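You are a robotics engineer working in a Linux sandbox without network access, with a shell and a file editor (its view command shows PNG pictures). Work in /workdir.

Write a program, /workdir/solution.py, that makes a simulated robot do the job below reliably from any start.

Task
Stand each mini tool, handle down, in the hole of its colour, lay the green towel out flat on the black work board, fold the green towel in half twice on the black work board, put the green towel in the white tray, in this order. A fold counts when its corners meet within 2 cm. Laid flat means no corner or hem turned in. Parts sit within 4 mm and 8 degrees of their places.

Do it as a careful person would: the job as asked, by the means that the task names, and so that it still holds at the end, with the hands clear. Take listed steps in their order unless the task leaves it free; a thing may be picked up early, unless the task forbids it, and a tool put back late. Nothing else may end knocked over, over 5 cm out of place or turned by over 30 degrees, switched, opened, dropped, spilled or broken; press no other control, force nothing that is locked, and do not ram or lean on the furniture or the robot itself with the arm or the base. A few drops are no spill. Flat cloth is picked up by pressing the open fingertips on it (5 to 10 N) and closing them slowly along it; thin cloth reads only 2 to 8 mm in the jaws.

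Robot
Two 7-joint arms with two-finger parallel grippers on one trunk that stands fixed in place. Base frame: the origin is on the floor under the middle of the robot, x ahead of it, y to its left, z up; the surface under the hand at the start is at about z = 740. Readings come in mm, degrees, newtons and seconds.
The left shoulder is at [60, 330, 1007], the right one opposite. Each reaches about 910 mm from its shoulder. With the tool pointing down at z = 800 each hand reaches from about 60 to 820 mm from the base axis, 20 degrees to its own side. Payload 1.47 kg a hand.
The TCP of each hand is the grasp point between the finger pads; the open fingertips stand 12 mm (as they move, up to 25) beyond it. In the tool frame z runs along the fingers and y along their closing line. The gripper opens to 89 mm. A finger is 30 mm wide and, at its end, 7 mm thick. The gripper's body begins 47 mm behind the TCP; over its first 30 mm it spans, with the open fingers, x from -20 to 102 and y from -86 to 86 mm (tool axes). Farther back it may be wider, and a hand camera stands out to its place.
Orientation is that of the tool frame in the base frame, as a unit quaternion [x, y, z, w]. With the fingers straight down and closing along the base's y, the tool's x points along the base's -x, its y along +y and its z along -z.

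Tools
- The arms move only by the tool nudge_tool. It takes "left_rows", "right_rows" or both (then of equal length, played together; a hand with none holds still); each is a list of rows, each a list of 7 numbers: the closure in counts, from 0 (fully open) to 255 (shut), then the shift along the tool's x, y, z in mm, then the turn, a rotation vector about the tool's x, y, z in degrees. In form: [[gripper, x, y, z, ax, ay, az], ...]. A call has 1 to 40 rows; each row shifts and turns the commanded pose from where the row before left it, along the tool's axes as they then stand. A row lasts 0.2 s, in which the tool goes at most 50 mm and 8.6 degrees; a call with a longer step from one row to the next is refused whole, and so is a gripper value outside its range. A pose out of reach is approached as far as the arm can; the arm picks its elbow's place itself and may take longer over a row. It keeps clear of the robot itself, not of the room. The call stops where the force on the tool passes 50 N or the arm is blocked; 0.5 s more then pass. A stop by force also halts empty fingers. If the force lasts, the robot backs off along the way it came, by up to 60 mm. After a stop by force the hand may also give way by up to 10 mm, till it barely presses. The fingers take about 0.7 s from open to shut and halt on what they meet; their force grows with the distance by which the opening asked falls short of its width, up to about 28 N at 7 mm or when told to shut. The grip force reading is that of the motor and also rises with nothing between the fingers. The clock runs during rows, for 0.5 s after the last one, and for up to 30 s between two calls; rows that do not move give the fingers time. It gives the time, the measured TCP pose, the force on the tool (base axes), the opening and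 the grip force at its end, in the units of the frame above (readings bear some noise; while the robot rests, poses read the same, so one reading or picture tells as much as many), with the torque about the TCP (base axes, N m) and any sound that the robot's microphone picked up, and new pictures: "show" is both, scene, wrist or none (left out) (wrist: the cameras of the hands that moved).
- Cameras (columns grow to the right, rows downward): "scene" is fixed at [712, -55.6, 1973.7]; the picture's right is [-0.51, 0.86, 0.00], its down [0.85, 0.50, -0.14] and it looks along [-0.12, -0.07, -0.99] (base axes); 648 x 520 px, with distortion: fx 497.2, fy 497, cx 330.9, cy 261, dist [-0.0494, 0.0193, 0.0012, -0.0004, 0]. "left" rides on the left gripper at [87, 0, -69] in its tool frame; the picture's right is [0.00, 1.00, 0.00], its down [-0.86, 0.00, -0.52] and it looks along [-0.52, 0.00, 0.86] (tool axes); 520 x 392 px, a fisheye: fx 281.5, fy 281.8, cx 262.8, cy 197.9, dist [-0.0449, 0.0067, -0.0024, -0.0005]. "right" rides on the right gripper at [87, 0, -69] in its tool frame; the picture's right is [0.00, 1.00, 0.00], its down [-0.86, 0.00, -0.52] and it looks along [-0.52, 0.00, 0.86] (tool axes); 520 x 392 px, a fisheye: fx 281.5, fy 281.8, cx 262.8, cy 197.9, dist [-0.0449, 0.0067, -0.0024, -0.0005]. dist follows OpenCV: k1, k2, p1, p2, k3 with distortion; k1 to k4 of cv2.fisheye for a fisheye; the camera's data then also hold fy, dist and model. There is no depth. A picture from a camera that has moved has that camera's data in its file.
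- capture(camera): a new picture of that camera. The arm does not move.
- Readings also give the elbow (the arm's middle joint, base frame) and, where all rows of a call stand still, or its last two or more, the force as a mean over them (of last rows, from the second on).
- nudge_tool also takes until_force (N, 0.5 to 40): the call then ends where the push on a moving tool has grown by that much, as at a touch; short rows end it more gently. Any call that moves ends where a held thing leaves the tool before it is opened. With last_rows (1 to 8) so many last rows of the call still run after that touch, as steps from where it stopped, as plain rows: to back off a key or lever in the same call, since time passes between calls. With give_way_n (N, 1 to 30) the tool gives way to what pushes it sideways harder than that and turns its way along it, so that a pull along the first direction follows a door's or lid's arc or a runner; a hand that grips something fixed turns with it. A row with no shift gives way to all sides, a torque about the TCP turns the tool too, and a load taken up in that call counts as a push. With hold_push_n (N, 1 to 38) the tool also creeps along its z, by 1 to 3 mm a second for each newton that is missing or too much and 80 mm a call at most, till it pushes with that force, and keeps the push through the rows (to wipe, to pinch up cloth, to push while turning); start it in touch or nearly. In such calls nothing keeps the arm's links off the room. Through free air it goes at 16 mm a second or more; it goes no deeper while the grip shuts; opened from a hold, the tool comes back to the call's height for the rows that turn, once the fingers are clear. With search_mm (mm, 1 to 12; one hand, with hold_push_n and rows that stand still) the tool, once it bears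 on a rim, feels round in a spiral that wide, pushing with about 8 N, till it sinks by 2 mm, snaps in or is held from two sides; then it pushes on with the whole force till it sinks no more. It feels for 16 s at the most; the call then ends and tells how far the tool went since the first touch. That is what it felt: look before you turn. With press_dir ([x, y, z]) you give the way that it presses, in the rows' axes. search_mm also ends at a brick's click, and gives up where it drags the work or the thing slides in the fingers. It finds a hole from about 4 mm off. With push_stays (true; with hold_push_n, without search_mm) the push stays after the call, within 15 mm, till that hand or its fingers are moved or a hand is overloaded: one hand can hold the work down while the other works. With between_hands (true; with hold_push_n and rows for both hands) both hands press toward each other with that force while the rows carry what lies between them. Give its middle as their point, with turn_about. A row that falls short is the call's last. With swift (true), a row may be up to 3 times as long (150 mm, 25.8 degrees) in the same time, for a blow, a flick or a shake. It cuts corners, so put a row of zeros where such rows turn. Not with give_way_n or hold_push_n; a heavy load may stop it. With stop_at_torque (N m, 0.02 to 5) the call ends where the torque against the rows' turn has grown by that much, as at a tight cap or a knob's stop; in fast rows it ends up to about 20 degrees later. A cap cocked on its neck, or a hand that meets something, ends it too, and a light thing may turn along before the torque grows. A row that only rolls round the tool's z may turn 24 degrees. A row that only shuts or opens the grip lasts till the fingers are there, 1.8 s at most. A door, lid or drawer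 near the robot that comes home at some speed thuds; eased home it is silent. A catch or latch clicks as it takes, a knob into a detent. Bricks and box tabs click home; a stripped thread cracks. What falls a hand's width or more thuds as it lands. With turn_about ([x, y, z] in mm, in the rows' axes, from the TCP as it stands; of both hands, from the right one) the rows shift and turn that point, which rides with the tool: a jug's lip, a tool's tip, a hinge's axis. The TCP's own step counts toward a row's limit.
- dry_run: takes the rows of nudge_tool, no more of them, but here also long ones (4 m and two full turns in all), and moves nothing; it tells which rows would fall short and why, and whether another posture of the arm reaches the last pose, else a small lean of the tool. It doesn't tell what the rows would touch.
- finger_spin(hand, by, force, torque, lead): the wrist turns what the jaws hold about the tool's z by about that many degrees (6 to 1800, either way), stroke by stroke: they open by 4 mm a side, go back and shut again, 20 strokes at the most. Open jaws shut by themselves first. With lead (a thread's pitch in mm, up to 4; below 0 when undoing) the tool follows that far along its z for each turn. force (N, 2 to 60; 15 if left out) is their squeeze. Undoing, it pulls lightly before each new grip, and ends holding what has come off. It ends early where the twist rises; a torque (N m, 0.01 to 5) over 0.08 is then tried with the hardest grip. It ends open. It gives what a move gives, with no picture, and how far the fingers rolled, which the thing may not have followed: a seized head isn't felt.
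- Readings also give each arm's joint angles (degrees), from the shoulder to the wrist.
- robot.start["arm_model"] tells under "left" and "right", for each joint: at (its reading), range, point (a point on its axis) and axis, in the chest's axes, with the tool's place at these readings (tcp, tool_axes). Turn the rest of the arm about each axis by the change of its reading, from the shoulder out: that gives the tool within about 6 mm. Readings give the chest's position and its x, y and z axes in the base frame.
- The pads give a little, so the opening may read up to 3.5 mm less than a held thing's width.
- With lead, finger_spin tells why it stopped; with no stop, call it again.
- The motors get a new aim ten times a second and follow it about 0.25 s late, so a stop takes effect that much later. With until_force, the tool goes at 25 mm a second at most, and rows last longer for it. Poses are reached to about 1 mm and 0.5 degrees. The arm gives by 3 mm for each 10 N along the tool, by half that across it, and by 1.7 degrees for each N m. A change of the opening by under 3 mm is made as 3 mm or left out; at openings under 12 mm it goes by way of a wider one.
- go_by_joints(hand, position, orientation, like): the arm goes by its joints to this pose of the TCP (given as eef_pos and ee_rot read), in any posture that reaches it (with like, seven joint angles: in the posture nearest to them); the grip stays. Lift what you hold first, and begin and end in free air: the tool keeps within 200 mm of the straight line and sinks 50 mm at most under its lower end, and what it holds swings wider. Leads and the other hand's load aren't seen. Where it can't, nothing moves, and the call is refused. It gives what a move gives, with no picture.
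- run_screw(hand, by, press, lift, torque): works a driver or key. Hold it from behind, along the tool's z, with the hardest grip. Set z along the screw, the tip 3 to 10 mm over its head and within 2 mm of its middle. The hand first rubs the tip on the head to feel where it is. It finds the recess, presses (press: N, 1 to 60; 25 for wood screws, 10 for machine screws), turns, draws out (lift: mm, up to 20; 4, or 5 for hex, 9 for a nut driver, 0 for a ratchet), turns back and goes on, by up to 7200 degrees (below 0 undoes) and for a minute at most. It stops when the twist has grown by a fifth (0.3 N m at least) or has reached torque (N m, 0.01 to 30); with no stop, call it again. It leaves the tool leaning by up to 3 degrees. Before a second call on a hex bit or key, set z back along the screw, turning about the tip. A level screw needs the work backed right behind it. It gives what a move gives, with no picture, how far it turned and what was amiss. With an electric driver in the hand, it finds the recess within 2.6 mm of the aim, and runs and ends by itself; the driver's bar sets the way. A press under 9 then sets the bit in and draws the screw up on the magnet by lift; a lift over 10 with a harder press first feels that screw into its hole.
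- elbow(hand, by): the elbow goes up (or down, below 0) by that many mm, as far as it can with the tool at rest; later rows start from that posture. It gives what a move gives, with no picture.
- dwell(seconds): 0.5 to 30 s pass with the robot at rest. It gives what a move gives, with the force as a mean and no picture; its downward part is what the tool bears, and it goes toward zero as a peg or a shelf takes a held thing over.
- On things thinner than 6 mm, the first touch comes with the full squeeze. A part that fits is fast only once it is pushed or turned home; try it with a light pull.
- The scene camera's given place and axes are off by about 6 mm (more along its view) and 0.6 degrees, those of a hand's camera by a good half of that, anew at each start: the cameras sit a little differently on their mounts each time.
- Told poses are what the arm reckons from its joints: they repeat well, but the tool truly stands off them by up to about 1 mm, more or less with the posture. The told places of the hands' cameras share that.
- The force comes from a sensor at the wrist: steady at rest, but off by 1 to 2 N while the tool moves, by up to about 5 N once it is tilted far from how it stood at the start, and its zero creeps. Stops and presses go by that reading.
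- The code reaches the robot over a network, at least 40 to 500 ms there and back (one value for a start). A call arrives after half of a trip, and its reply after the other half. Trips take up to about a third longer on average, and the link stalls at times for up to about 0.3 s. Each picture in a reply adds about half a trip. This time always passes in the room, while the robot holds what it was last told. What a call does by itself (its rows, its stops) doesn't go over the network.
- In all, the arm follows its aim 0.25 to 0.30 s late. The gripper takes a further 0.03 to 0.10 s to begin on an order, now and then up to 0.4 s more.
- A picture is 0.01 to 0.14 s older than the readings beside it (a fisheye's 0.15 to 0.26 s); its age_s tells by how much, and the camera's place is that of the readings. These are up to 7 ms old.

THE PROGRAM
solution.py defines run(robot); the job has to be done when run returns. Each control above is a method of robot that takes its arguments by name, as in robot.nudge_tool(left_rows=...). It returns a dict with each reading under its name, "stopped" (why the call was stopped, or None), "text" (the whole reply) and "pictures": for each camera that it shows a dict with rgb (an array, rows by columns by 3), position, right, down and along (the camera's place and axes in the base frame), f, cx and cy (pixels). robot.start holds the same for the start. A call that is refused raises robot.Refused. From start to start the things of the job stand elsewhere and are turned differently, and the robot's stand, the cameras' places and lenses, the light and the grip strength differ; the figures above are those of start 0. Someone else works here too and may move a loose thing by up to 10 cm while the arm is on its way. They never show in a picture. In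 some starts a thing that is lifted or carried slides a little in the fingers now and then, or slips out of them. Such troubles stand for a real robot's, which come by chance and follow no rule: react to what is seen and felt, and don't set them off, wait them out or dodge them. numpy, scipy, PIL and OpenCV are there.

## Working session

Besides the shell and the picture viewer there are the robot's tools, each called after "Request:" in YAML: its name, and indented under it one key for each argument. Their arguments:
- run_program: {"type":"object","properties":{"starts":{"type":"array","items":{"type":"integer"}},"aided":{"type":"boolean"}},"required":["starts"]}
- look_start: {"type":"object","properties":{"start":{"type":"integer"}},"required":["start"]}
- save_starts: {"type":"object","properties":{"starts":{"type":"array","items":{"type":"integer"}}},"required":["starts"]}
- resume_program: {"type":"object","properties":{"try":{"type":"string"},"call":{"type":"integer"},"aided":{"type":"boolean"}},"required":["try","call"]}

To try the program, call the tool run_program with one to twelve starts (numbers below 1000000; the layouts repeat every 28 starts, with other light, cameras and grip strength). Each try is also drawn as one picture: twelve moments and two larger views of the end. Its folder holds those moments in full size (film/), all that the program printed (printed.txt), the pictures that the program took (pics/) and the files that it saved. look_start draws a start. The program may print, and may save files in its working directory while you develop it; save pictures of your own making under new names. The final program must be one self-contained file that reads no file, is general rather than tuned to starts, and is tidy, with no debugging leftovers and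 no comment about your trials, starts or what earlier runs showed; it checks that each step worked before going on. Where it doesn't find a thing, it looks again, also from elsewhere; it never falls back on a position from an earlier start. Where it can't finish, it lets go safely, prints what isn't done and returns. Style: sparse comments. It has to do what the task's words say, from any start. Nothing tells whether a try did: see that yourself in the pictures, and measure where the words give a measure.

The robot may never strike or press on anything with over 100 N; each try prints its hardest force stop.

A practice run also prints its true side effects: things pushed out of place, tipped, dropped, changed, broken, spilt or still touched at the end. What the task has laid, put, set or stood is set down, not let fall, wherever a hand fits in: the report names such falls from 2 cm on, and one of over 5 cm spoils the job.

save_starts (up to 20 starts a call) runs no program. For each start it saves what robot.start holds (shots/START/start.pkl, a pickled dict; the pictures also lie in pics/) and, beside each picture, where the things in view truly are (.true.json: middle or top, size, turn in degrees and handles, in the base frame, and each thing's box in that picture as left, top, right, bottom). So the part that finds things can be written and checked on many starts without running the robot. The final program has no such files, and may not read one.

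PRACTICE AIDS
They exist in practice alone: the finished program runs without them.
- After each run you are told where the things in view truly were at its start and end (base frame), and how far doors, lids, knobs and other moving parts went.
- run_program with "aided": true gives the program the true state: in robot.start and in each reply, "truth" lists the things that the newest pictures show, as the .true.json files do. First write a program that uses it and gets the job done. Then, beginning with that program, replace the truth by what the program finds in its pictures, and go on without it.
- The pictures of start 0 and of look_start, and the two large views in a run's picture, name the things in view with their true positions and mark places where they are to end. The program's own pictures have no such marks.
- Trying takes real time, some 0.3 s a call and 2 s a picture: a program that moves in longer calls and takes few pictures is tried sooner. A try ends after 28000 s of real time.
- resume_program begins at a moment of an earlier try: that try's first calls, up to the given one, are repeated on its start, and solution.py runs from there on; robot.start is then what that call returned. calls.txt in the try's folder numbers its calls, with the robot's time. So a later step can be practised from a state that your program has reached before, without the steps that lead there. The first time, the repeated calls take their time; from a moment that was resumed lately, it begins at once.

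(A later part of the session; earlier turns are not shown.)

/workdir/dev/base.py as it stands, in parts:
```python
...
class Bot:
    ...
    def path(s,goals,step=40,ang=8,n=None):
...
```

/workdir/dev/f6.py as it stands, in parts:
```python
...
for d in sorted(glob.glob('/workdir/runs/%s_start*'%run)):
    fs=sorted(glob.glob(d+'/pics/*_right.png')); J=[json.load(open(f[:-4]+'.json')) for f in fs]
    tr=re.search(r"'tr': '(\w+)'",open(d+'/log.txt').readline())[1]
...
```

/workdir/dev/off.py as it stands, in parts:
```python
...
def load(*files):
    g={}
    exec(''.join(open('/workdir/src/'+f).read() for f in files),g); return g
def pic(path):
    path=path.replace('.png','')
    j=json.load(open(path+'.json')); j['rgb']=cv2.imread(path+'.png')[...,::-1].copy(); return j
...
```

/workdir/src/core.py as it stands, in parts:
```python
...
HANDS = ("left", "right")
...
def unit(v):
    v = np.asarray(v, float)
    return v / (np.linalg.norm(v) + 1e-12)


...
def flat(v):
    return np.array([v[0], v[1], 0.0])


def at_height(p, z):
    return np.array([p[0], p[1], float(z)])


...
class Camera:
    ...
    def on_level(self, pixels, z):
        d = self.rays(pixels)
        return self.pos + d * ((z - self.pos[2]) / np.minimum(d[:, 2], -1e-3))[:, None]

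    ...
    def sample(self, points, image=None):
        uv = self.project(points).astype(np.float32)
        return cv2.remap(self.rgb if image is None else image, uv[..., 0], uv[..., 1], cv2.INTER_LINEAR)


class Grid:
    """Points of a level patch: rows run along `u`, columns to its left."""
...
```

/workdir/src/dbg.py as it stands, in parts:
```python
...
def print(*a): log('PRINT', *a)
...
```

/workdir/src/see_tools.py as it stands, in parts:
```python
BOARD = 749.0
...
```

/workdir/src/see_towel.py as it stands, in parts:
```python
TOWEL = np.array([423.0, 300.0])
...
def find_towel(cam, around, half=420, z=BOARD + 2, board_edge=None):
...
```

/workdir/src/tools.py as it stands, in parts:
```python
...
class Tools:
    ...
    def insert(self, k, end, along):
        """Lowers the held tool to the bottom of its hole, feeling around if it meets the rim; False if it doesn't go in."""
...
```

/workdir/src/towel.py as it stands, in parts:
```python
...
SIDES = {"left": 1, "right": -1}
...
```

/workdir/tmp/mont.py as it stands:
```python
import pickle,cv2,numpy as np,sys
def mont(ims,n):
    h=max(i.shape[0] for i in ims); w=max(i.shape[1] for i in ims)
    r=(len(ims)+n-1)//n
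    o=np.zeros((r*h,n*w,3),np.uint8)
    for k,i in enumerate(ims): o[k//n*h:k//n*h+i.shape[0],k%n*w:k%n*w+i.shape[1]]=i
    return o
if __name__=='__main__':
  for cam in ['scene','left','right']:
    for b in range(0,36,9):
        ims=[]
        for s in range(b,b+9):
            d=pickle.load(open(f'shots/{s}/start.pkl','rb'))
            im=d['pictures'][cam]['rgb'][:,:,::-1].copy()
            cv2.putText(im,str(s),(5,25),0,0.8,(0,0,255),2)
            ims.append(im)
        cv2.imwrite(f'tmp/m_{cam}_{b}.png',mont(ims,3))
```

```bash
cd /workdir/src; cat see_towel.py main.py; cat ../dev/st.py; cat ../dev/fh.py; cat ../dev/off.py; cat final.py mk.sh; cat v.json
```

```text
TOWEL = np.array([423.0, 300.0])
BOARD_HEIGHT = 9
TRAY_HALF, TRAY_RIM, TRAY_FLOOR = np.array([140.0, 110.0]), BOARD + 30, BOARD + 4


def green(rgb):
    """Over 1 on green cloth, passing 1 at its edge."""
    r, g, b = np.moveaxis(cv2.GaussianBlur(rgb.astype(np.float32), (0, 0), 0.8), -1, 0)
    over_red, over_blue = (g - r) / (g + r + 10), (g - b) / (g + b + 10)
    hue = (over_red + 0.6 * over_blue > 0.085) & (over_red > -0.005) & (over_blue > 0.05)
    chroma = np.where(hue, g - 0.62 * r - 0.38 * b, 0)
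    return chroma / (0.45 * cv2.dilate(chroma, np.ones((5, 5), np.uint8)) + 1)


class Outline:
    """A towel's edge. `u` runs away from the robot; corners: near left, near right, far right, far left."""

    def __init__(self, points, area, whole):
        self.points, self.area, self.whole = points, area, whole
        angle = cv2.minAreaRect(points[:, :2].astype(np.float32))[2]
        u = turn(Z, (angle + 45) % 90 - 45) @ X
        v = np.cross(Z, u)
        c = self.corners = np.array([points[np.argmax(points @ d)] for d in (v - u, -u - v, u - v, u + v)])
        self.u = unit(c[2] + c[3] - c[0] - c[1] + np.cross(c[0] + c[3] - c[1] - c[2], Z))
        self.v = np.cross(Z, self.u)
        self.centre = c.mean(0)
        self.lengths = np.array([(c[3] - c[0]) @ self.u, (c[2] - c[1]) @ self.u])
        self.widths = np.array([(c[0] - c[1]) @ self.v, (c[3] - c[2]) @ self.v])

    def edge(self, start, direction, half=13):
        """Where the line from `start` leaves the cloth."""
        offsets = self.points - start
        along = offsets[(abs(offsets @ np.cross(Z, direction)) < half) & (offsets @ direction > 0)] @ direction
        if not len(along):
            raise Trouble("the towel's edge is not in sight")
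        return start + direction * np.median(along)

    def mismatch(self, cam):
        """The share of the edge in view that a later picture doesn't show in its place."""
        edge = self.points[::5, None]
        outward = (edge - self.centre) / np.linalg.norm(edge - self.centre, axis=-1, keepdims=True)
        pairs = edge + outward * np.array([-14, 14])[:, None]
        cloth = cam.sample(pairs, green(cam.rgb)) > 1
        in_view = cam.sees(pairs).all(1) & (np.linalg.norm(edge[:, 0, :2] - cam.pos[:2], axis=1) < 260)
        return ((cloth != [True, False]).any(1) & in_view).sum() / max(in_view.sum(), 20)


def find_towel(cam, around, half=420, z=BOARD + 2, board_edge=None):
    grid = Grid(at_height(around, z), half, half, 1)
    if board_edge:
        grid.points[..., 2] -= BOARD_HEIGHT * np.clip((board_edge - 15 - grid.points[..., 0]) / 15, 0, 1)
    seen = cam.sees(grid.points)
    mask = ((cam.sample(grid.points, green(cam.rgb)) > 1) & seen).astype(np.uint8)
    count, labels, stats, _ = cv2.connectedComponentsWithStats(cv2.morphologyEx(mask, cv2.MORPH_OPEN, np.ones((9, 9))))
    if count < 2 or stats[1:, 4].max() < 4000:
        return None
    mask &= cv2.dilate((labels == 1 + stats[1:, 4].argmax()).astype(np.uint8), np.ones((13, 13)))
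    cells = max(cv2.findContours(mask, cv2.RETR_EXTERNAL, cv2.CHAIN_APPROX_NONE)[0], key=cv2.contourArea)
    free = cv2.erode(seen.astype(np.uint8), np.ones((5, 5)), borderValue=0)[cells[:, 0, 1], cells[:, 0, 0]]
    return Outline(grid.point(cells[:, 0]), cv2.contourArea(cells), free.mean() > 0.99)


def find_board_edge(cam, y):
    """The x at which the light table gives way to the dark board, or None."""
    grid = Grid([480, y, BOARD], 130, 400, 2)
    light = np.log(cam.sample(grid.points).astype(np.float32).min(-1) + 10)
    cloth = cv2.morphologyEx(cam.sample(grid.points, green(cam.rgb)), cv2.MORPH_OPEN, np.ones((3, 3)))
    bare = cam.sees(grid.points) & (cv2.dilate(cloth, np.ones((11, 11))) < 0.3)
    profile = (np.clip(light[:-3] - light[3:], 0, 0.7) * bare[:-3] * bare[3:]).sum(1)
    if profile.max() < 8:
        return None
    rows = np.arange(len(profile))
    near = abs(rows - profile.argmax()) < 4
    return float(grid.point([0, np.average(rows[near], weights=profile[near] ** 2) + 1.5])[0])


def find_tray(cam, around, half=330):
    """The tray's middle and the direction of its long side, or None."""
    best = (0, None, None)
    for angle in range(-42, 43, 3):
        grid = Grid(at_height(around, TRAY_RIM), half, half, 2, turn(Z, angle) @ X)
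        light = np.log(cam.sample(grid.points).astype(np.float32).min(-1) + 10)
        seen = cam.sees(grid.points)
        a, b = (TRAY_HALF / grid.step).astype(int)
        sides = []
        for axis, offset, length in ((0, a, b), (1, b, a)):
            rise = np.clip(np.roll(light, -2, axis) - np.roll(light, 2, axis), -0.6, 0.6)
            rise = cv2.blur(rise * seen, (2 * length - 15, 1) if axis == 0 else (1, 2 * length - 15))
            sides += [np.roll(rise, offset, axis), -np.roll(rise, -offset, axis)]
        _, score, _, cell = cv2.minMaxLoc(cv2.GaussianBlur(np.mean(sides, axis=0), (0, 0), 1))
        if score > best[0]:
            best = (score, grid.point(cell), grid.u)
    return best[1:] if best[0] > 0.27 else None


def prepare(tools, towel):
    """Surveys the block, and frees the towel first if the block stands on it."""
    for _ in range(3):
        tools.survey()
        if not towel.free():
            break
    else:
        tools.survey()
    park(tools.bot, "right")


def run(robot):
    bot = Robot(robot)
    tools = Tools(bot)
    towel = Towel(bot, tools)
    steps = [("find the tool block", lambda: attempt(lambda: prepare(tools, towel), 4, towel.let_go)),
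             ("stand the tools in their holes", tools.run),
             ("lay the towel out on the board", lambda: attempt(towel.lay_out, 3, towel.let_go)),
             ("fold the towel twice", towel.fold),
             ("put the towel in the tray", towel.put_away)]
    try:
        while steps:
            steps[0][1]()
            print("Done:", steps.pop(0)[0])
    except Trouble as trouble:
        print(f"Stopped because {trouble}. Not done: " + "; ".join(name for name, _ in steps))
    for finish in (towel.let_go, lambda: park(bot, "right"), lambda: park(bot, "left")):
        try:
            finish()
        except Trouble as trouble:
            print("Could not clear the hands:", trouble)
import sys,glob,os
sys.path.insert(0,'/workdir/dev')
from off import *
g=load('core.py','see_tools.py'); globals().update(g)
np.set_printoptions(precision=3)
run='/workdir/runs/058_start358'
cs=np.array([640.,95,789.])
cam=Camera(pic(run+'/pics/046_left.png')); b=find_block(cam,cs,260)
cols=np.array([ring_colour(cam,h) for h in b.holes]); print(cols)
for n,k in ((72,6),(87,4),(103,2),(134,0)):
    cam=Camera(pic(run+'/pics/%03d_left.png'%n)); b=find_block(cam,cs,260,cols)
    if b is None: print(n,'none'); continue
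    points = b.holes[k] + Z * np.arange(12.0, 44, 2)[:, None, None] + np.arange(-2.0, 3)[:, None] * cam.R[:, 0]
    colour = np.median(cam.sample(points).reshape(-1, 3), axis=0)
    print(n,k,colour,np.array([float(tint_gap(colour, c, 0.7)) for c in cols]), ring_colour(cam,b.holes[k]))
import sys,glob,os
sys.path.insert(0,'/workdir/dev')
from off import *
g=load('core.py','see_tools.py','tools.py','see_towel.py','towel.py'); globals().update(g)
run='/workdir/runs/'+sys.argv[1]; n=sys.argv[2]; ims=[]
for h in HANDS:
    cam=Camera(pic(run+'/pics/%s_%s.png'%(n,h)),3)
    x=cam.R@np.array([0,-.857,-.515]); z=cam.R@np.array([0,-.515,.857])
    p=cam.pos-87*x+69*z
    point=np.array([607,p[1],BOARD])
    seen=find_towel(cam,point-X*15,60)
    corner = seen.points[np.argmax(seen.points @ (X + Y * SIDES[h]))]
    print(h,'hand',p,'corner',corner,'far',seen.edge(corner - Y * SIDES[h] * HEM_INSETS[h] - X * 30, X))
    grid=Grid(at_height(point,BOARD+2),130,130,0.5)
    im=cam.sample(grid.points).copy(); im[~cam.sees(grid.points)]//=2
    for q in seen.points:
        c=((q-grid.origin)@np.array([grid.v,grid.u]).T/0.5).astype(int); im[c[1],c[0]]=(255,0,0)
    c=((corner-grid.origin)@np.array([grid.v,grid.u]).T/0.5).astype(int); cv2.circle(im,tuple(int(a) for a in c),5,(255,255,0),1)
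    ims.append(im[::-1,::-1,::-1]); ims.append(cv2.resize(cam.rgb[...,::-1],(691,521)))
cv2.imwrite('/workdir/tmp/s.png',np.vstack([np.hstack(ims[:2]),np.hstack(ims[2:])]))
import sys,json,glob,pickle,time,os
import numpy as np, cv2
np.set_printoptions(precision=1,suppress=True,linewidth=170)
def load(*files):
    g={}
    exec(''.join(open('/workdir/src/'+f).read() for f in files),g); return g
def pic(path):
    path=path.replace('.png','')
    j=json.load(open(path+'.json')); j['rgb']=cv2.imread(path+'.png')[...,::-1].copy(); return j
S=json.load(open('/workdir/src/S.json'))
import re,ast
src=''.join(open('/workdir/src/'+f).read() for f in 'core.py see_tools.py tools.py see_towel.py towel.py main.py'.split())
src=re.sub(r'    def mark\(self, tag\):\n        pass\n\n','',src)
src=re.sub(r'^ *self\.mark\(.*\n','',src,flags=re.M)
assert 'mark(' not in src and "V[" not in src
ast.parse(src)
open('/workdir/solution.py','w').write(src); print(len(src.splitlines()),'lines; longest',max(map(len,src.splitlines())))
cd /workdir/src; python3 mkx.py v.json core.py dbg.py see_tools.py tools.py dbg_tools.py see_towel.py towel.py dbg_towel.py main.py x21.py
{"352":{"k":2,"rev":1,"far":[[860,0,30,1,50],[850,0,90,1,-50]]},"346":{"k":2,"rev":1,"far":[[850,0,20,1,40],[860,20,80,1,30]]},"313":{"k":4,"rev":1,"far":[[860,0,40,1,50],[860,0,60,1,30]]}}
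```

```bash
cd /workdir; python3 dev/st.py; ls runs | tail -40 | tr '\n' ' '; ls dev; cat runs/058_start358/printed.txt | head -20
```

```text
[[255.  248.5 114.5]
 [124.  187.5 106. ]
 [255.  255.  252. ]
 [226.   82.5  68. ]
 [255.  213.  241.5]
 [ 82.  124.  200. ]
 [171.  119.  188. ]
 [223.5 148.5  98. ]]
72 6 [67. 37. 85.] [0.284 0.275 0.178 0.278 0.131 0.159 0.026 0.246] [102.5  59.  127.5]
87 4 [129.  73.  89.] [0.158 0.21  0.136 0.109 0.082 0.249 0.116 0.091] [206.5 131.5 153. ]
103 none
134 0 [86. 86. 85.] [0.123 0.098 0.    0.224 0.03  0.147 0.076 0.129] [255.  233.   89.5]
053_start341 053_start342 053_start343 054_start344 054_start345 054_start346 054_start347 054_start348 054_start349 054_start350 054_start351 054_start352 054_start353 054_start354 054_start355 055_start306 055_start346 055_start349 055_start352 055_start353 055_start354 056_start305 056_start306 056_start346 056_start352 057_start313 057_start346 057_start352 058_start356 058_start357 058_start358 058_start359 058_start360 058_start361 058_start362 058_start363 058_start364 058_start365 058_start366 058_start367 base.py
blk.py
chk.py
cl.py
clip.py
depth.py
e1.py
e2.py
e3.py
e4.py
e5.py
e6.py
e7.py
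edge.py
edge2.py
ev.py
f2.py
f3.py
f4.py
f5.py
f6.py
fake.py
fh.py
fh2.py
hov.py
hov2.py
hov3.py
ik2.py
ik_scoop.py
kin.py
laid.py
last.py
mk.sh
model.py
off.py
reach.py
reach2.py
rep.py
sheet.py
st.py
st2.py
t1.py
t2.py
t3.py
tab2.py
tv1.py
tv2.py
v1.py
zoom.py
Done: find the tool block
Trying again: a tool isn't in its hole
Left for later: a tool can't be made out
Trying again: a tool can't be made out
Left for later: a tool can't be made out
Trying again: a tool can't be made out
Left for later: a tool can't be made out
Stopped because not all tools stand in their holes. Not done: stand the tools in their holes; lay the towel out on the board; fold the towel twice; put the towel in the tray
```

```bash
cd /workdir; cat dev/fh2.py; cat dev/rep.py; cat src/dbg_towel.py; cat src/x21.py
```

```text
import sys,glob,os
sys.path.insert(0,'/workdir/dev')
from off import *
g=load('core.py','see_tools.py','tools.py','see_towel.py','towel.py'); globals().update(g)
def hand(f):
    j=json.load(open(f[:-4]+'.json')); R=np.array([j['right'],j['down'],j['along']]).T
    x=R@np.array([0,-.857,-.515]); z=R@np.array([0,-.515,.857])
    return np.array(j['position'])-87*x+69*z
for run in sorted(glob.glob('/workdir/runs/%s_start*'%sys.argv[1])):
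    for f in sorted(glob.glob(run+'/pics/*_left.png')):
        r=f.replace('_left','_right')
        if not os.path.exists(r): continue
        p=hand(f)
        if abs(p[2]-883)>4 or abs(p[0]-500)>12: continue
        out=[]
        for h,ff in zip(HANDS,(f,r)):
            cam=Camera(pic(ff),3); p=hand(ff); point=np.array([p[0]+106,p[1],BOARD])
            seen=find_towel(cam,point-X*15,60)
            corner = seen.points[np.argmax(seen.points @ (X + Y * SIDES[h]))]
            out.append((seen.edge(corner - Y * SIDES[h] * HEM_INSETS[h] - X * 30, X)-point)[:2].round().astype(int).tolist())
        print(run[-3:],S[str(int(run[-3:])%28)],os.path.basename(f)[:3],out)
import sys,glob,re
for d in sorted(glob.glob('/workdir/runs/%s_start*'%sys.argv[1]),key=lambda d:int(d.split('start')[1])):
    out=[]
    for l in open(d+'/log.txt'):
        l=l.strip()
        if l.startswith('{'): out.append(re.sub(r"[' {}]",'',l))
        elif l.startswith('GAP1'): out.append('F1 '+re.sub(r'[ .]+',' ',l[11:]).replace(', ',',').replace(' ]',']'))
        elif l.startswith(('GAP2','GAP3','ready')):
            m=re.search(r'MAX (\d+) rel (\[\[.*?\]\])',l); r=eval(m[2]); rest=re.findall(r'\[([\d. ]+)\]',l[m.end():])
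            out.append('%s %s %s'%({'GAP2':'F2','GAP3':'END','read':'rdy'}[l[:4]],m[1],' '.join('%d,%d'%tuple(p[:2]) for p in r) if l[0]=='G' else '')+(' L'+'/'.join(rest).replace('.','') if l.startswith('GAP') else '')+(' t'+l.split(' t ')[1].split()[0] if l.startswith('GAP3') else ''))
        elif l.startswith('PRINT Done'): pass
        elif l.startswith(('raised','closed')):
            w=[x for x in re.findall(r' w([\d.]+)',l) if float(x)<20]; g=[int(x) for x,y in zip(re.findall(r' g(\d+)',l),re.findall(r' w([\d.]+)',l)) if float(y)<7]; out.append(l[0]+'/'.join(w)+('!g%d'%min(g) if g and min(g)<15 else ''))
        elif l.startswith('TENS') and len(sys.argv)>2: out.append('T'+'/'.join(eval(l[5:])))
        elif l.startswith('TRIAL'): out.append(l[6:])
        elif l.startswith('lip'): out.append(l.split(' t ')[0])
        elif re.search(r'stopped|Error|Trouble|Refused|PRINT|SHORT|MOVED|CHK',l): out.append(re.sub(r' t [\d.]+ true.*','',l)[:int(sys.argv[2]) if len(sys.argv)>2 else 110])
    print(d.split('start')[1],'; '.join(out))

def gaps():
    t = tc(); f = lambda a, b: (t[a] - t[b])[:2].astype(int).tolist()
    return 'fold1 %s %s fold2 MAX %d rel %s' % (f(3, 0), f(2, 1), max(norm(a - b) for a in t for b in t), (t - t[3])[:3].astype(int).tolist())
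def _mark(s, tag):
    if tag == 'up': sh(s.bot, '  raised')
    if tag == 'half' or tag.startswith('far'): log('  TENS', ['%.1f' % s.bot.force(h)[1] for h in HANDS])
    if tag == 'shut': sh(s.bot, '  closed')
    if tag == 'touch':
        t = tc(); log('  OFF', ['%.1f' % ((s.bot.pose(h)[0] - t[i].mean(0)) @ unit(flat(t[i[1]] - t[i[0]]))) for h, i in (('left', [0, 3]), ('right', [1, 2]))], 'My', ['%.2f' % s.bot.state[h + '_moment'][1] for h in HANDS])
    if tag == 'ready': tag += ' ' + gaps().split('fold2')[1]
    if tag.startswith('laid B'): log('TRIAL', tag[5:], 'T%.0f z%.0f/%.0f' % (s.bot.force('right')[1], s.bot.force('left')[2], s.bot.force('right')[2]))
    if tag.startswith(('room', 'up [', 'up N')): log('TRIAL', tag.replace(' ', '').replace('.', ','))
    ptc(s.bot, '  ' + tag)
Towel.mark = _mark
def _lk(s, r, *a, **k):
    t = tc(); log('  look t', s.bot.state['t'], 'centre', r.centre[:2], 'yaw %.1f' % heading(r.u), r.lengths, r.widths, 'area %.3f' % (r.area / TOWEL.prod()), 'true', t[:, :2].astype(int).tolist(), 'err', (r.centre - t.mean(0))[:2])
wrap(Towel, 'look', _lk)
wrap(Towel, 'find_tray', lambda s, r: log('  tray', s.tray[0][:2], '%.0f' % heading(s.tray[1]), 'true', TRUTH.get('white tray', {}).get('centre'), 'edge', s.board_edge))
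wrap(Towel, 'slide', None, lambda s, c, u: log(' SLIDE', (c - s.seen.centre)[:2], 'turn %.0f' % -heading(s.seen.u), 'to', c[:2]))
wrap(Towel, 'first_fold', lambda s, r: log('GAP1', gaps().split('fold2')[0], s.seen.lengths.round(), s.seen.widths.round()))
wrap(Towel, 'second_fold', lambda s, r: log('GAP2', gaps().split('fold2')[1], s.seen.lengths.round(), s.seen.widths.round()))
wrap(Towel, 'into_tray', lambda s, r: log('GAP3', gaps().split('fold2')[1], s.seen.lengths.round(), s.seen.widths.round(), 't', int(s.bot.state['t']), 'real', int(time.time() - T0)))
wrap(Tools, 'lift_block', lambda s, r: sh(s.bot, 'LIFTED', ['left']))
wrap(Tools, 'lower_block', lambda s, r: log('LOWERED', TRUTH.get('tool block', {}).get('centre'), TRUTH.get('tool block', {}).get('yaw')))

V = dict(pl=13, pr=13, dx=4, lay=((0.92, 0.98), (0.68, 0.82), (0.31, 0.44), (0.02, 0.12), (-0.08, 0)), tools=1)
_run0, _trun = run, Tools.run
def run(robot):
    V.update(VARIANTS[START]); log(VARIANTS[START])
    if not V['tools']: Tools.run = lambda s: None
    _run0(robot)
```

```bash
cd /workdir; ls runs/058_start361; python3 dev/rep.py 054 2>/dev/null | sed 's/MOVED[^;]*; //g' | head -14; python3 dev/rep.py 052 | sed 's/MOVED[^;]*; //g' | cut -c1-420 | head -14; cat dev/last.py
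```

```text
calls.txt
film
film.png
pics
printed.txt
solution.py
322 s:-100; CHK -14 -2; CHK -1 -1
import sys,glob,cv2,os
sys.path.insert(0,'/workdir/tmp')
from mont import mont
ims=[]
for r in sys.argv[2:]:
    d=glob.glob('/workdir/runs/%s_start%s'%tuple(r.split(':')))[0]
    fs=sorted(glob.glob(d+'/pics/*right.png'),key=lambda f:int(os.path.basename(f).split('_')[0]))
    for k in sys.argv[1].split(','):
        f=fs[-int(k)]; im=cv2.imread(f)[20:260,120:420]; im=cv2.resize(im,None,fx=1.3,fy=1.3,interpolation=cv2.INTER_CUBIC)
        cv2.putText(im,r+' '+os.path.basename(f)[:3],(5,20),0,.6,(0,0,255),2); ims.append(im)
cv2.imwrite('/workdir/tmp/s.png',mont(ims,4))
```

```bash
cd /workdir; for r in 058 054 053; do python3 dev/fh2.py $r; done; ls runs/*/log.txt | cut -d_ -f1 | uniq -c | tail -8
```

```text
356 0 178 [[7, 11], [1, 21]]
357 0 173 [[-6, 16], [2, 30]]
359 0 171 [[7, 16], [7, 29]]
360 50 184 [[12, 17], [-1, 25]]
360 50 188 [[9, 19], [-4, 26]]
360 50 192 [[6, 19], [-7, 25]]
361 50 195 [[1, 19], [5, 24]]
362 -100 189 [[-12, 34], [4, 42]]
363 50 202 [[11, 17], [6, 27]]
364 0 198 [[12, 15], [2, 25]]
365 0 174 [[6, 14], [2, 26]]
366 0 159 [[5, 20], [5, 31]]
367 -50 211 [[1, 23], [2, 32]]
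344 0 199 [[12, 12], [-4, 24]]
344 0 203 [[4, 17], [-11, 25]]
345 0 200 [[9, 8], [6, 16]]
346 0 207 [[4, 19], [-1, 23]]
347 0 170 [[6, 12], [1, 33]]
348 -100 168 [[7, 6], [5, 18]]
348 -100 172 [[4, 3], [1, 13]]
348 -100 176 [[-1, 4], [-4, 16]]
349 0 178 [[-6, 26], [1, 41]]
350 -100 216 [[4, 14], [3, 33]]
350 -100 220 [[-3, 17], [0, 33]]
351 -50 174 [[0, 13], [-2, 24]]
353 0 184 [[-5, 25], [4, 35]]
353 0 187 [[-2, 22], [2, 30]]
354 0 177 [[3, 13], [8, 25]]
354 0 180 [[-2, 15], [1, 27]]
354 0 184 [[-6, 18], [1, 26]]
355 -50 182 [[1, 12], [6, 26]]
332 50 133 [[5, 12], [2, 22]]
333 50 084 [[8, 10], [2, 23]]
334 -100 095 [[8, 16], [-1, 24]]
335 50 120 [[-5, 24], [0, 39]]
336 0 125 [[2, 12], [4, 25]]
337 0 088 [[8, 12], [8, 21]]
337 0 093 [[-2, 14], [-4, 20]]
337 0 097 [[-3, 15], [-3, 21]]
338 0 077 [[7, 14], [4, 17]]
339 -50 109 [[9, 16], [2, 24]]
339 -50 113 [[0, 21], [-6, 28]]
340 0 079 [[5, 5], [7, 20]]
341 100 085 [[-1, 18], [6, 31]]
342 0 087 [[-1, 17], [5, 19]]
343 0 124 [[5, 15], [-3, 20]]
     12 runs/048
     12 runs/049
      1 runs/051
      1 runs/052
     12 runs/053
      6 runs/055
      4 runs/056
      3 runs/057
```

```bash
cd /workdir; python3 dev/rep.py 053 | sed 's/MOVED[^;]*; //g' | cut -c1-520;  python3 dev/rep.py 049 | sed 's/MOVED[^;]*; //g' | grep -o 'F1.*' | sed 's/; [cr][0-9][^;]*//g; s/; lip[^;]*//; s/; up[^;]*//; s/; room[^;]*//' | cut -c1-300
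```

```text
332 tools:0,pl:10,pr:10,s:50; SHORT {'right': (array([ 761.1, -191.5,  990. ]), array([ 760. , -192.1,  938.8]), array([ 15.1,  65.3, -19.2,; r2.3/2.7!g9; CHK 0 -4; CHK 2 -2; F1 [10,-3] [3,-4] [209 211] [300 307]; c3.6/3.6!g7; r3.1/3.1!g5; B160 T0 z1/0; F2 12 1,9 1,4 -8,1 L150 145/215 212; rdy 12 ; lip -0.1 -2.1; c8.0/4.4; up[0,-2,]; room[19,27,]; END 14 -9,1 -2,2 1,-8 L212 209/146 146 t386
333 tools:0,s:50; r2.5/2.5; CHK -4 -1; CHK 1 -0; F1 [9,-4] [6,-4] [211 211] [301 307]; c4.4/2.9!g9; r3.2/2.9!g5; B162 T2 z1/1; F2 13 5,9 4,6 -6,2 L151 148/213 209; rdy 14 ; lip -0.0 -2.4; c8.0/4.4; up[0,-0,]; room[20,30,]; END 15 -9,3 -6,2 -1,-10 L207 210/144 145 t272
334 tools:0,pl:10,pr:10,s:-100; r2.9/2.3; CHK -1 -3; CHK -2 -1; F1 [9,-4] [5,-4] [209 213] [301 309]; c2.9/2.9; r2.9/2.9; B161 T0 z4/1; F2 12 3,9 5,6 -7,2 L153 146/215 212; rdy 12 ; lip 0.6 -2.1; c8.5/4.4; up[-2,0,]; room[16,32,]; END 13 -11,3 -5,7 -2,-6 L211 200/130 135 t291
335 tools:0,s:50; r2.4/2.4; CHK 2 -5; CHK 2 -3; F1 [13,-3] [2,-3] [211 211] [300 305]; c3.2/2.8; r2.4/2.8; B156 T0 z5/1; F2 16 1,16 3,9 -11,8 L148 145/214 212; rdy 16 ; lip -1.3 -2.1; c7.2/4.4; up[0,-0,]; room[19,29,]; END 17 -15,-1 -7,2 -5,-15 L210 211/145 145 t352
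336 tools:0,pl:10,pr:10,s:0; r2.4/2.4; CHK -2 -1; CHK 2 -0; F1 [12,-3] [3,-3] [208 211] [299 304]; c4.0/2.8!g11; r2.8/2.8!g7; B159 T0 z2/1; F2 13 4,12 1,10 -8,8 L150 147/215 210; rdy 13 ; lip 0.9 -2.3; c8.4/4.4; up[0,0,]; room[20,28,]; END 16 -12,3 -5,2 -4,-10 L210 212/146 143 t364
337 tools:0,s:0; r2.4/2.4; CHK -6 -3; CHK -2 -2; F1 [8,-4] [5,-4] [211 210] [303 309]; c4.4/2.8!g9; r2.8/2.8!g5; B146 T0 z2/2; B151 T0 z0/1; B150 T-0 z1/2; F2 14 5,8 3,1 -3,-4 L153 140/212 212; rdy 14 ; lip 0.4 -2.1; c8.4/4.4; up[0,0,]; room[19,26,]; END 17 -10,4 -2,3 4,-6 L213 209/147 142 t321
338 tools:0,pl:10,pr:10,s:0; r2.3/2.3; CHK 7 -5; CHK 8 -5; F1 [7,-4] [4,-5] [209 212] [301 309]; c3.6/6.3!g9; r2.6/2.6!g8; B157 T0 z1/1; F2 12 3,6 4,2 -7,0 L152 146/214 209; rdy 12 ; lip 0.4 -1.3; c7.9/4.3; up[0,2,]; room[21,28,]; END 13 -5,2 1,4 3,-8 L211 210/145 141 t261
339 tools:0,s:-50; r2.4/2.4; CHK -1 -5; CHK 0 -3; F1 [11,-3] [5,-3] [210 213] [298 309]; c3.2/2.8!g13; r2.8/2.8!g12; B153 T1 z1/1; B155 T1 z1/1; F2 12 3,10 2,9 -7,4 L150 146/213 206; rdy 14 ; lip -0.7 -1.9; c7.6/4.4; up[0,2,]; room[23,27,]; END 15 -10,2 -7,2 -2,-10 L208 211/145 144 t352
340 tools:0,pl:10,pr:10,s:0; r2.4/2.4; CHK 2 -4; CHK -1 -5; F1 [6,-2] [-3,-2] [210 203] [301 292]; c4.3/2.9!g9; r3.1/2.9!g5; B158 T0 z0/1; F2 12 2,6 0,4 -8,7 L150 149/214 207; rdy 12 ; lip -1.7 -3.1; c8.4/4.3; up[-2,0,]; room[25,30,]; END 11 -5,1 0,1 -2,-9 L209 208/144 146 t258
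341 tools:0,s:100; r2.4/2.4; CHK -0 -4; CHK 1 -3; F1 [8,-5] [6,-4] [213 210] [302 310]; c2.7/2.7; r2.4/2.7; B158 T0 z3/2; F2 14 3,10 5,7 -6,1 L154 149/213 209; rdy 14 ; lip -0.2 -2.1; c7.7/4.4; up[-2,2,]; room[21,28,]; END 15 -10,1 -6,3 -1,-10 L207 208/147 146 t268
342 tools:0,pl:10,pr:10,s:0; r2.4/2.4; CHK -3 -2; CHK 2 1; F1 [9,-3] [5,-3] [211 213] [301 308]; c4.0/2.8!g9; r2.8/2.8!g6; B162 T0 z1/1; F2 13 4,10 3,10 -8,7 L151 147/215 207; rdy 14 ; lip -11.0 -2.3; PRINT Trying again: the finger didn't find the board's edge; rdy 14 ; lip -0.4 -2.3; c8.8/4.4; up[0,0,]; room[30,27,]; END 14 -11,3 -9,3 -6,-10 L208 210/147 145 t295
343 tools:0,s:0; r2.3/2.3; CHK -3 -2; CHK 3 -1; F1 [10,-4] [3,-4] [209 210] [300 304]; c4.4/2.9!g8; r3.2/2.9!g5; B162 T-0 z0/1; F2 11 4,9 0,9 -7,7 L153 145/214 207; rdy 12 ; lip 0.2 -2.4; c8.5/4.4; up[-2,2,]; room[19,29,]; END 14 -9,3 -3,1 -1,-8 L211 210/146 145 t350
F1 [9,-4] [4,-4] [211 208] [299 306]; PRINT Trying again: the towel didn't slide along; B163 T0 z3/1; F2 16 3,11 4,4 -7,0 L149 141/212 209; rdy 15 ; END 22 -14,7 -11,9 3,-2 L194 197/145 140 t567
F1 [1,-9] [6,-9] [192 207] [307 312]; B156 T1 z4/2; F2 22 4,5 9,-12 0,-17 L152 136/213 227; rdy 22 ; END 22 -4,5 13,10 17,-1 L222 209/150 136 t550
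F1 [10,-2] [3,-2] [213 212] [300 307]; B161 T2 z4/1; F2 14 2,9 0,4 -10,3 L152 146/215 212; rdy 14 ; END 16 -10,1 -1,0 0,-11 L213 211/147 144 t285
F1 [9,-4] [5,-4] [213 214] [300 307]; B157 T-0 z1/3; F2 14 3,8 1,5 -9,1 L153 146/213 211; rdy 14 ; END 14 -10,3 -6,1 -3,-9 L208 211/148 147 t264
F1 [12,-9] [5,-8] [211 203] [306 296]; PRINT Trying again: the towel didn't slide along; B158 T0 z2/0; F2 16 2,14 2,11 -9,3 L150 141/215 210; rdy 15 ; END 15 -10,2 -6,3 -1,-10 L209 208/147 145 t560
F1 [0,-12] [6,-12] [191 205] [309 311]; B162 T-1 z2/1; F2 19 8,4 7,-8 -3,-12 L156 141/214 219; rdy 19 ; END 21 -5,8 2,6 11,-4 L201 211/153 128 t526
F1 [6,-5] [3,-6] [210 210] [300 307]; B150 T1 z2/2; B152 T0 z1/1; B154 T0 z1/1; F2 14 5,6 -1,5 -9,3 L153 145/214 208; rdy 15 ; END 13 -3,4 4,2 6,-6 L210 208/148 139 t363
F1 [7,-4] [4,-4] [209 213] [300 308]; B158 T0 z4/1; F2 14 5,8 5,5 -8,2 L153 145/213 210; rdy 15 ; END 16 -7,4 -1,4 1,-10 L208 208/149 145 t269
F1 [5,-5] [4,-6] [206 211] [300 304]; B157 T1 z3/2; F2 15 6,5 2,1 -8,-1 L153 142/212 209; rdy 14 ; END 14 -3,5 4,4 5,-7 L210 208/147 136 t512
F1 [8,-6] [5,-6] [210 214] [301 304]; B164 T0 z3/2; F2 12 5,8 6,5 -5,1 L154 144/214 210; rdy 14 ; END 16 -10,4 -5,5 -1,-9 L208 210/149 147 t602
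F1 [11,-3] [5,-3] [212 213] [301 309]; B161 T0 z3/0; F2 16 4,11 -1,9 -11,7 L151 149/215 211; rdy 16 ; END 18 -8,5 -8,0 -9,-12 L184 210/148 147 t294
F1 [9,-4] [4,-3] [211 213] [302 305]; B157 T1 z4/2; F2 17 4,10 2,5 -11,3 L150 146/215 213; rdy 18 ; END 17 -14,1 -9,0 -6,-14 L212 209/146 145 t294
```

```bash
cd /workdir; sed -n 150,200p runs/058_start361/calls.txt | cut -c1-220; cat dev/chk.py; ls runs/058_start361/pics | tail -50 | tr '\n' ' '
```

```text
150 423.9 s nudge_tool
151 425.7 s nudge_tool
152 428.5 s nudge_tool
153 431.2 s nudge_tool
154 433.4 s nudge_tool
155 435.5 s nudge_tool
156 438.1 s nudge_tool
157 445.8 s nudge_tool
158 452.3 s nudge_tool
159 454.6 s nudge_tool
160 456.6 s nudge_tool
161 458.0 s nudge_tool
162 460.6 s nudge_tool
163 462.1 s nudge_tool
164 466.8 s go_by_joints
165 468.4 s nudge_tool
166 472.0 s nudge_tool
167 473.4 s nudge_tool
168 475.3 s nudge_tool
169 481.5 s nudge_tool
170 482.9 s nudge_tool
171 485.1 s nudge_tool
172 488.3 s nudge_tool
173 491.8 s nudge_tool
174 494.4 s nudge_tool
175 497.0 s nudge_tool
176 498.0 s nudge_tool
177 501.3 s nudge_tool
178 502.4 s nudge_tool
179 504.9 s nudge_tool
180 507.0 s nudge_tool
181 508.6 s nudge_tool
182 510.4 s nudge_tool
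183 512.2 s nudge_tool
184 513.8 s nudge_tool
185 516.5 s nudge_tool
186 518.5 s nudge_tool
187 526.2 s nudge_tool
188 534.1 s nudge_tool
189 541.2 s nudge_tool
190 543.1 s nudge_tool
191 544.9 s nudge_tool
192 547.3 s nudge_tool
193 548.9 s nudge_tool
194 552.7 s go_by_joints
195 554.3 s nudge_tool
196 557.6 s nudge_tool
197 560.2 s nudge_tool
import glob,re,sys
rows=[]
for f in sorted(glob.glob('/workdir/runs/*/log.txt')):
    n=int(f.split('/')[-2][:3])
    if n<int(sys.argv[1]): continue
    chk=[];off=None
    for l in open(f):
        l=l.strip()
        if l.startswith('OFF'): chk=[]; off=re.findall(r"'(-?[\d.]+)'",l)
        if l.startswith('CHK'): chk+= [int(x) for x in l.split()[1:3]]
        if l.startswith('GAP1') and len(chk)==4:
            v=[int(float(x)) for x in re.findall(r'-?\d+\.?\d*',l[11:])]
            rows.append((chk,v,off[:2],f.split('/')[-2].replace('_start',':')))
for r in sorted(rows,key=lambda r:r[0][0]): print(*[' '.join(map(str,x)) if not isinstance(x,str) else x for x in r],sep=' | ')
142_right.json 142_right.png 146_left.json 146_left.png 146_right.json 146_right.png 153_right.json 153_right.png 156_left.json 156_left.png 156_right.json 156_right.png 162_left.json 162_left.png 162_right.json 162_right.png 170_right.json 170_right.png 176_right.json 176_right.png 183_right.json 183_right.png 186_left.json 186_left.png 186_right.json 186_right.png 195_left.json 195_left.png 195_right.json 195_right.png 197_left.json 197_left.png 197_right.json 197_right.png 204_right.json 204_right.png 211_right.json 211_right.png 212_right.json 212_right.png 221_left.json 221_left.png 230_right.json 230_right.png 237_right.json 237_right.png 239_right.json 239_right.png 240_left.json 240_left.png 
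```

```bash
cd /workdir; cat > dev/f1sig.py <<'E'
import sys,glob,os
sys.path.insert(0,'/workdir/dev')
from off import *
g=load('core.py','see_tools.py','tools.py','see_towel.py','towel.py'); globals().update(g)
def hand(f):
    j=json.load(open(f[:-4]+'.json')); R=np.array([j['right'],j['down'],j['along']]).T
    x=R@np.array([0,-.857,-.515]); z=R@np.array([0,-.515,.857])
    return np.array(j['position'])-87*x+69*z
for r_ in sys.argv[1:]:
  for run in sorted(glob.glob('/workdir/runs/%s_start*'%r_)):
    fs=sorted(glob.glob(run+'/pics/*_right.png'))
    for i,r in enumerate(fs):
        f=r.replace('_right','_left')
        if not os.path.exists(f): continue
        p=hand(f); q=hand(r)
        if abs(p[2]-876)>4 or abs(q[2]-876)>4 or p[1]-q[1]<240: continue
        tips={'left':p,'right':q}
        v = unit(flat(p-q)); u=np.cross(v,Z); out=[]
        for h,ff in zip(HANDS,(f,r)):
            cam=Camera(pic(ff),2.4); tip=tips[h]
            ends = {end: find_towel(cam, tip + u * end * 125 - v * SIDES[h] * 20, 75) for end in (-1, 1)}
            if all(ends.values()):
                near, far = (seen.points[np.argmax(seen.points @ (u * end + v * SIDES[h]))] - tip for end, seen in ends.items())
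                out.append('%3.0f %3.0f (%3.0f, y %3.0f %3.0f)' % ((near + far) @ u, (far - near) @ v, (far-near)@u, near@v, far@v))
        cam=Camera(pic(fs[i+1]),88.7); s=find_towel(cam,np.array([570,(p[1]+q[1])/2,BOARD]),board_edge=445)
        print(run[-3:],os.path.basename(f)[:3],out,s and (s.lengths.round(),s.widths.round(),round(s.area/TOWEL.prod()*2,3)))
E
python3 dev/f1sig.py 058 054 050
```

```text
356 144 ['  5  -5 (260, y  16  11)', '  0  -4 (259, y  -7 -11)'] (array([208., 210.]), array([295., 300.]), np.float64(0.97))
357 138 [' -8  -4 (262, y  11   7)', '  2  -1 (258, y  -8  -9)'] (array([208., 208.]), array([296., 303.]), np.float64(0.97))
359 135 [' -4  -4 (269, y  14  10)', ' -6  -4 (271, y  -8 -12)'] (array([213., 212.]), array([302., 308.]), np.float64(1.012))
360 150 ['  1  -2 (274, y  16  14)', '  7  -1 (262, y -12 -13)'] (array([208., 208.]), array([296., 301.]), np.float64(0.973))
361 162 [' -8  -7 (254, y  13   6)', '  2  -3 (268, y -13 -16)'] (array([213., 204.]), array([306., 297.]), np.float64(0.999))
362 154 [' -4  -5 (252, y  18  13)', '  1  -4 (277, y -10 -14)'] (array([219., 217.]), array([308., 318.]), np.float64(1.065))
363 168 ['  3  -7 (273, y  18  10)', ' -7  -0 (259, y -14 -14)'] (array([207., 208.]), array([297., 302.]), np.float64(0.976))
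364 165 [' 10  -3 (274, y   9   6)', '  4  -1 (265, y -12 -13)'] (array([209., 210.]), array([301., 306.]), np.float64(0.992))
365 140 [' -2  -5 (261, y  18  13)', ' -1  -1 (260, y -11 -12)'] (array([206., 209.]), array([297., 303.]), np.float64(0.971))
366 125 [' 10  -6 (266, y  16  10)', ' -3  -6 (261, y  -9 -15)'] (array([207., 208.]), array([297., 304.]), np.float64(0.982))
367 178 ['  4  -2 (256, y  18  16)', '  2  -2 (264, y -11 -13)'] (array([210., 210.]), array([297., 305.]), np.float64(0.988))
344 166 [' -1   1 (274, y  10  11)', ' 13   3 (260, y -15 -12)'] (array([208., 209.]), array([294., 302.]), np.float64(0.971))
345 167 ['  2  -2 (266, y   9   8)', '  7  -2 (269, y  -7  -9)'] (array([213., 213.]), array([301., 306.]), np.float64(1.016))
346 174 [' -5  -2 (265, y  15  13)', '  2  -2 (266, y -12 -14)'] (array([207., 209.]), array([296., 300.]), np.float64(0.972))
347 136 ['  6  -8 (252, y  15   7)', ' 10  -1 (260, y -10 -11)'] (array([208., 211.]), array([299., 308.]), np.float64(1.0))
348 141 ['  0  -8 (256, y  17   9)', '  2 -11 (269, y  -2 -13)'] (array([212., 215.]), array([302., 309.]), np.float64(1.019))
349 145 ['  4  -7 (256, y  14   7)', '  3  -3 (263, y  -8 -11)'] (array([211., 212.]), array([301., 308.]), np.float64(1.006))
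350 183 [' -8  -5 (268, y  15  10)', ' -2  -0 (266, y -14 -14)'] (array([204., 211.]), array([297., 304.]), np.float64(0.976))
351 139 [' -7  -2 (260, y  14  12)', '  8  -1 (265, y  -7  -8)'] (array([207., 212.]), array([298., 302.]), np.float64(0.982))
353 150 ['  1  -4 (270, y  12   8)', ' -8  -0 (255, y -12 -12)'] (array([205., 206.]), array([295., 302.]), np.float64(0.959))
354 142 [' -4  -5 (262, y  15  10)', '  2  -2 (276, y -11 -13)'] (array([216., 220.]), array([308., 317.]), np.float64(1.057))
355 148 ['  3  -4 (253, y  13   9)', '  3  -1 (277, y -10 -11)'] (array([215., 218.]), array([307., 315.]), np.float64(1.05))
320 141 [' -2  -4 (267, y  26  21)', '  3  -2 (261, y -13 -15)'] (array([209., 211.]), array([299., 305.]), np.float64(0.99))
321 139 [' -0  -2 (258, y  19  17)', '  9   2 (254, y -14 -12)'] (array([206., 206.]), array([294., 301.]), np.float64(0.958))
322 181 ['-11  -4 (269, y  20  16)', ' -2  -3 (264, y -11 -14)'] (array([206., 212.]), array([299., 306.]), np.float64(0.986))
323 138 ['  1  -0 (264, y  20  20)', '  5  -2 (266, y -17 -19)'] (array([212., 215.]), array([301., 310.]), np.float64(1.014))
324 174 [' -6  -0 (259, y  23  23)', '  3  -1 (260, y -13 -14)'] (array([205., 208.]), array([292., 301.]), np.float64(0.957))
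325 140 [' -3  -0 (258, y  18  18)', ' -4  -2 (267, y  -9 -11)'] (array([213., 212.]), array([302., 309.]), np.float64(1.015))
326 136 [' -4   2 (260, y  15  17)', ' -4   1 (264, y -17 -16)'] (array([211., 212.]), array([304., 309.]), np.float64(1.013))
327 143 ['-10  -0 (267, y  20  20)', ' -1  -1 (262, y  -8  -9)'] (array([210., 211.]), array([300., 306.]), np.float64(0.997))
328 139 [' -8  -3 (261, y  18  15)', '  2  -0 (259, y -15 -15)'] (array([204., 207.]), array([293., 297.]), np.float64(0.95))
329 141 ['  5  -8 (261, y  23  15)', ' -1  -4 (254, y -10 -14)'] (array([188., 204.]), array([307., 297.]), np.float64(0.981))
330 173 ['  6  -7 (252, y  28  21)', '  2  -6 (265, y  -5 -10)'] (array([193., 207.]), array([307., 313.]), np.float64(1.005))
331 171 [' -3  -4 (268, y  29  25)', '  8  -4 (271, y -10 -14)'] (array([213., 216.]), array([303., 312.]), np.float64(1.031))
```

```bash
cd /workdir; cat dev/zoom.py; python3 - <<'E'
import sys
sys.path.insert(0,'/workdir/dev')
from off import *
g=load('core.py','see_tools.py','tools.py','see_towel.py','towel.py'); globals().update(g)
import glob
run='/workdir/runs/058_start361/pics/'
fs=sorted(glob.glob(run+'*_right.png'))
ims=[]
for n in (170,183,204,211,int(fs[-1][-13:-10])):
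    cam=Camera(pic(run+'%03d_right.png'%n),88.7)
    c=cam.on_level([[260,140]],BOARD)[0]
    s=find_towel(cam,c)
    grid=Grid(at_height(s.centre,BOARD+4),170,170,0.7)
    im=cam.sample(grid.points)[::-1,::-1,::-1].copy()
    im=cv2.convertScaleAbs(im,alpha=1.6,beta=-20)
    cv2.putText(im,str(n),(5,20),0,.6,(0,0,255),2); ims.append(im)
ims.append(ims[-1]*0)
cv2.imwrite('/workdir/tmp/s.png',np.vstack([np.hstack(ims[:3]),np.hstack(ims[3:])]))
E
```

```text
import sys,glob,cv2,os
sys.path.insert(0,'/workdir/tmp')
from mont import mont
run=glob.glob('/workdir/runs/'+sys.argv[1]+'*')[0]
a,b=map(int,sys.argv[2].split('-')); cols=int(sys.argv[3]); pat=sys.argv[4] if len(sys.argv)>4 else ''
r=int(sys.argv[5]) if len(sys.argv)>5 else 70
ims=[]
for f in sorted(glob.glob(run+'/pics/*.png')):
    n=os.path.basename(f)
    if a<=int(n.split('_')[0])<=b and 'scene' not in n and pat in n:
        im=cv2.imread(f)[240-r*3//4-10:240+r*3//4-10,262-r:262+r]; im=cv2.resize(im,(360,270),interpolation=cv2.INTER_CUBIC)
        im=(255*(im/255.)**.7).astype('uint8')
        cv2.putText(im,n[:-4],(5,20),0,.6,(0,0,255),2); ims.append(im)
cv2.imwrite('/workdir/tmp/s.png',mont(ims,cols))
```

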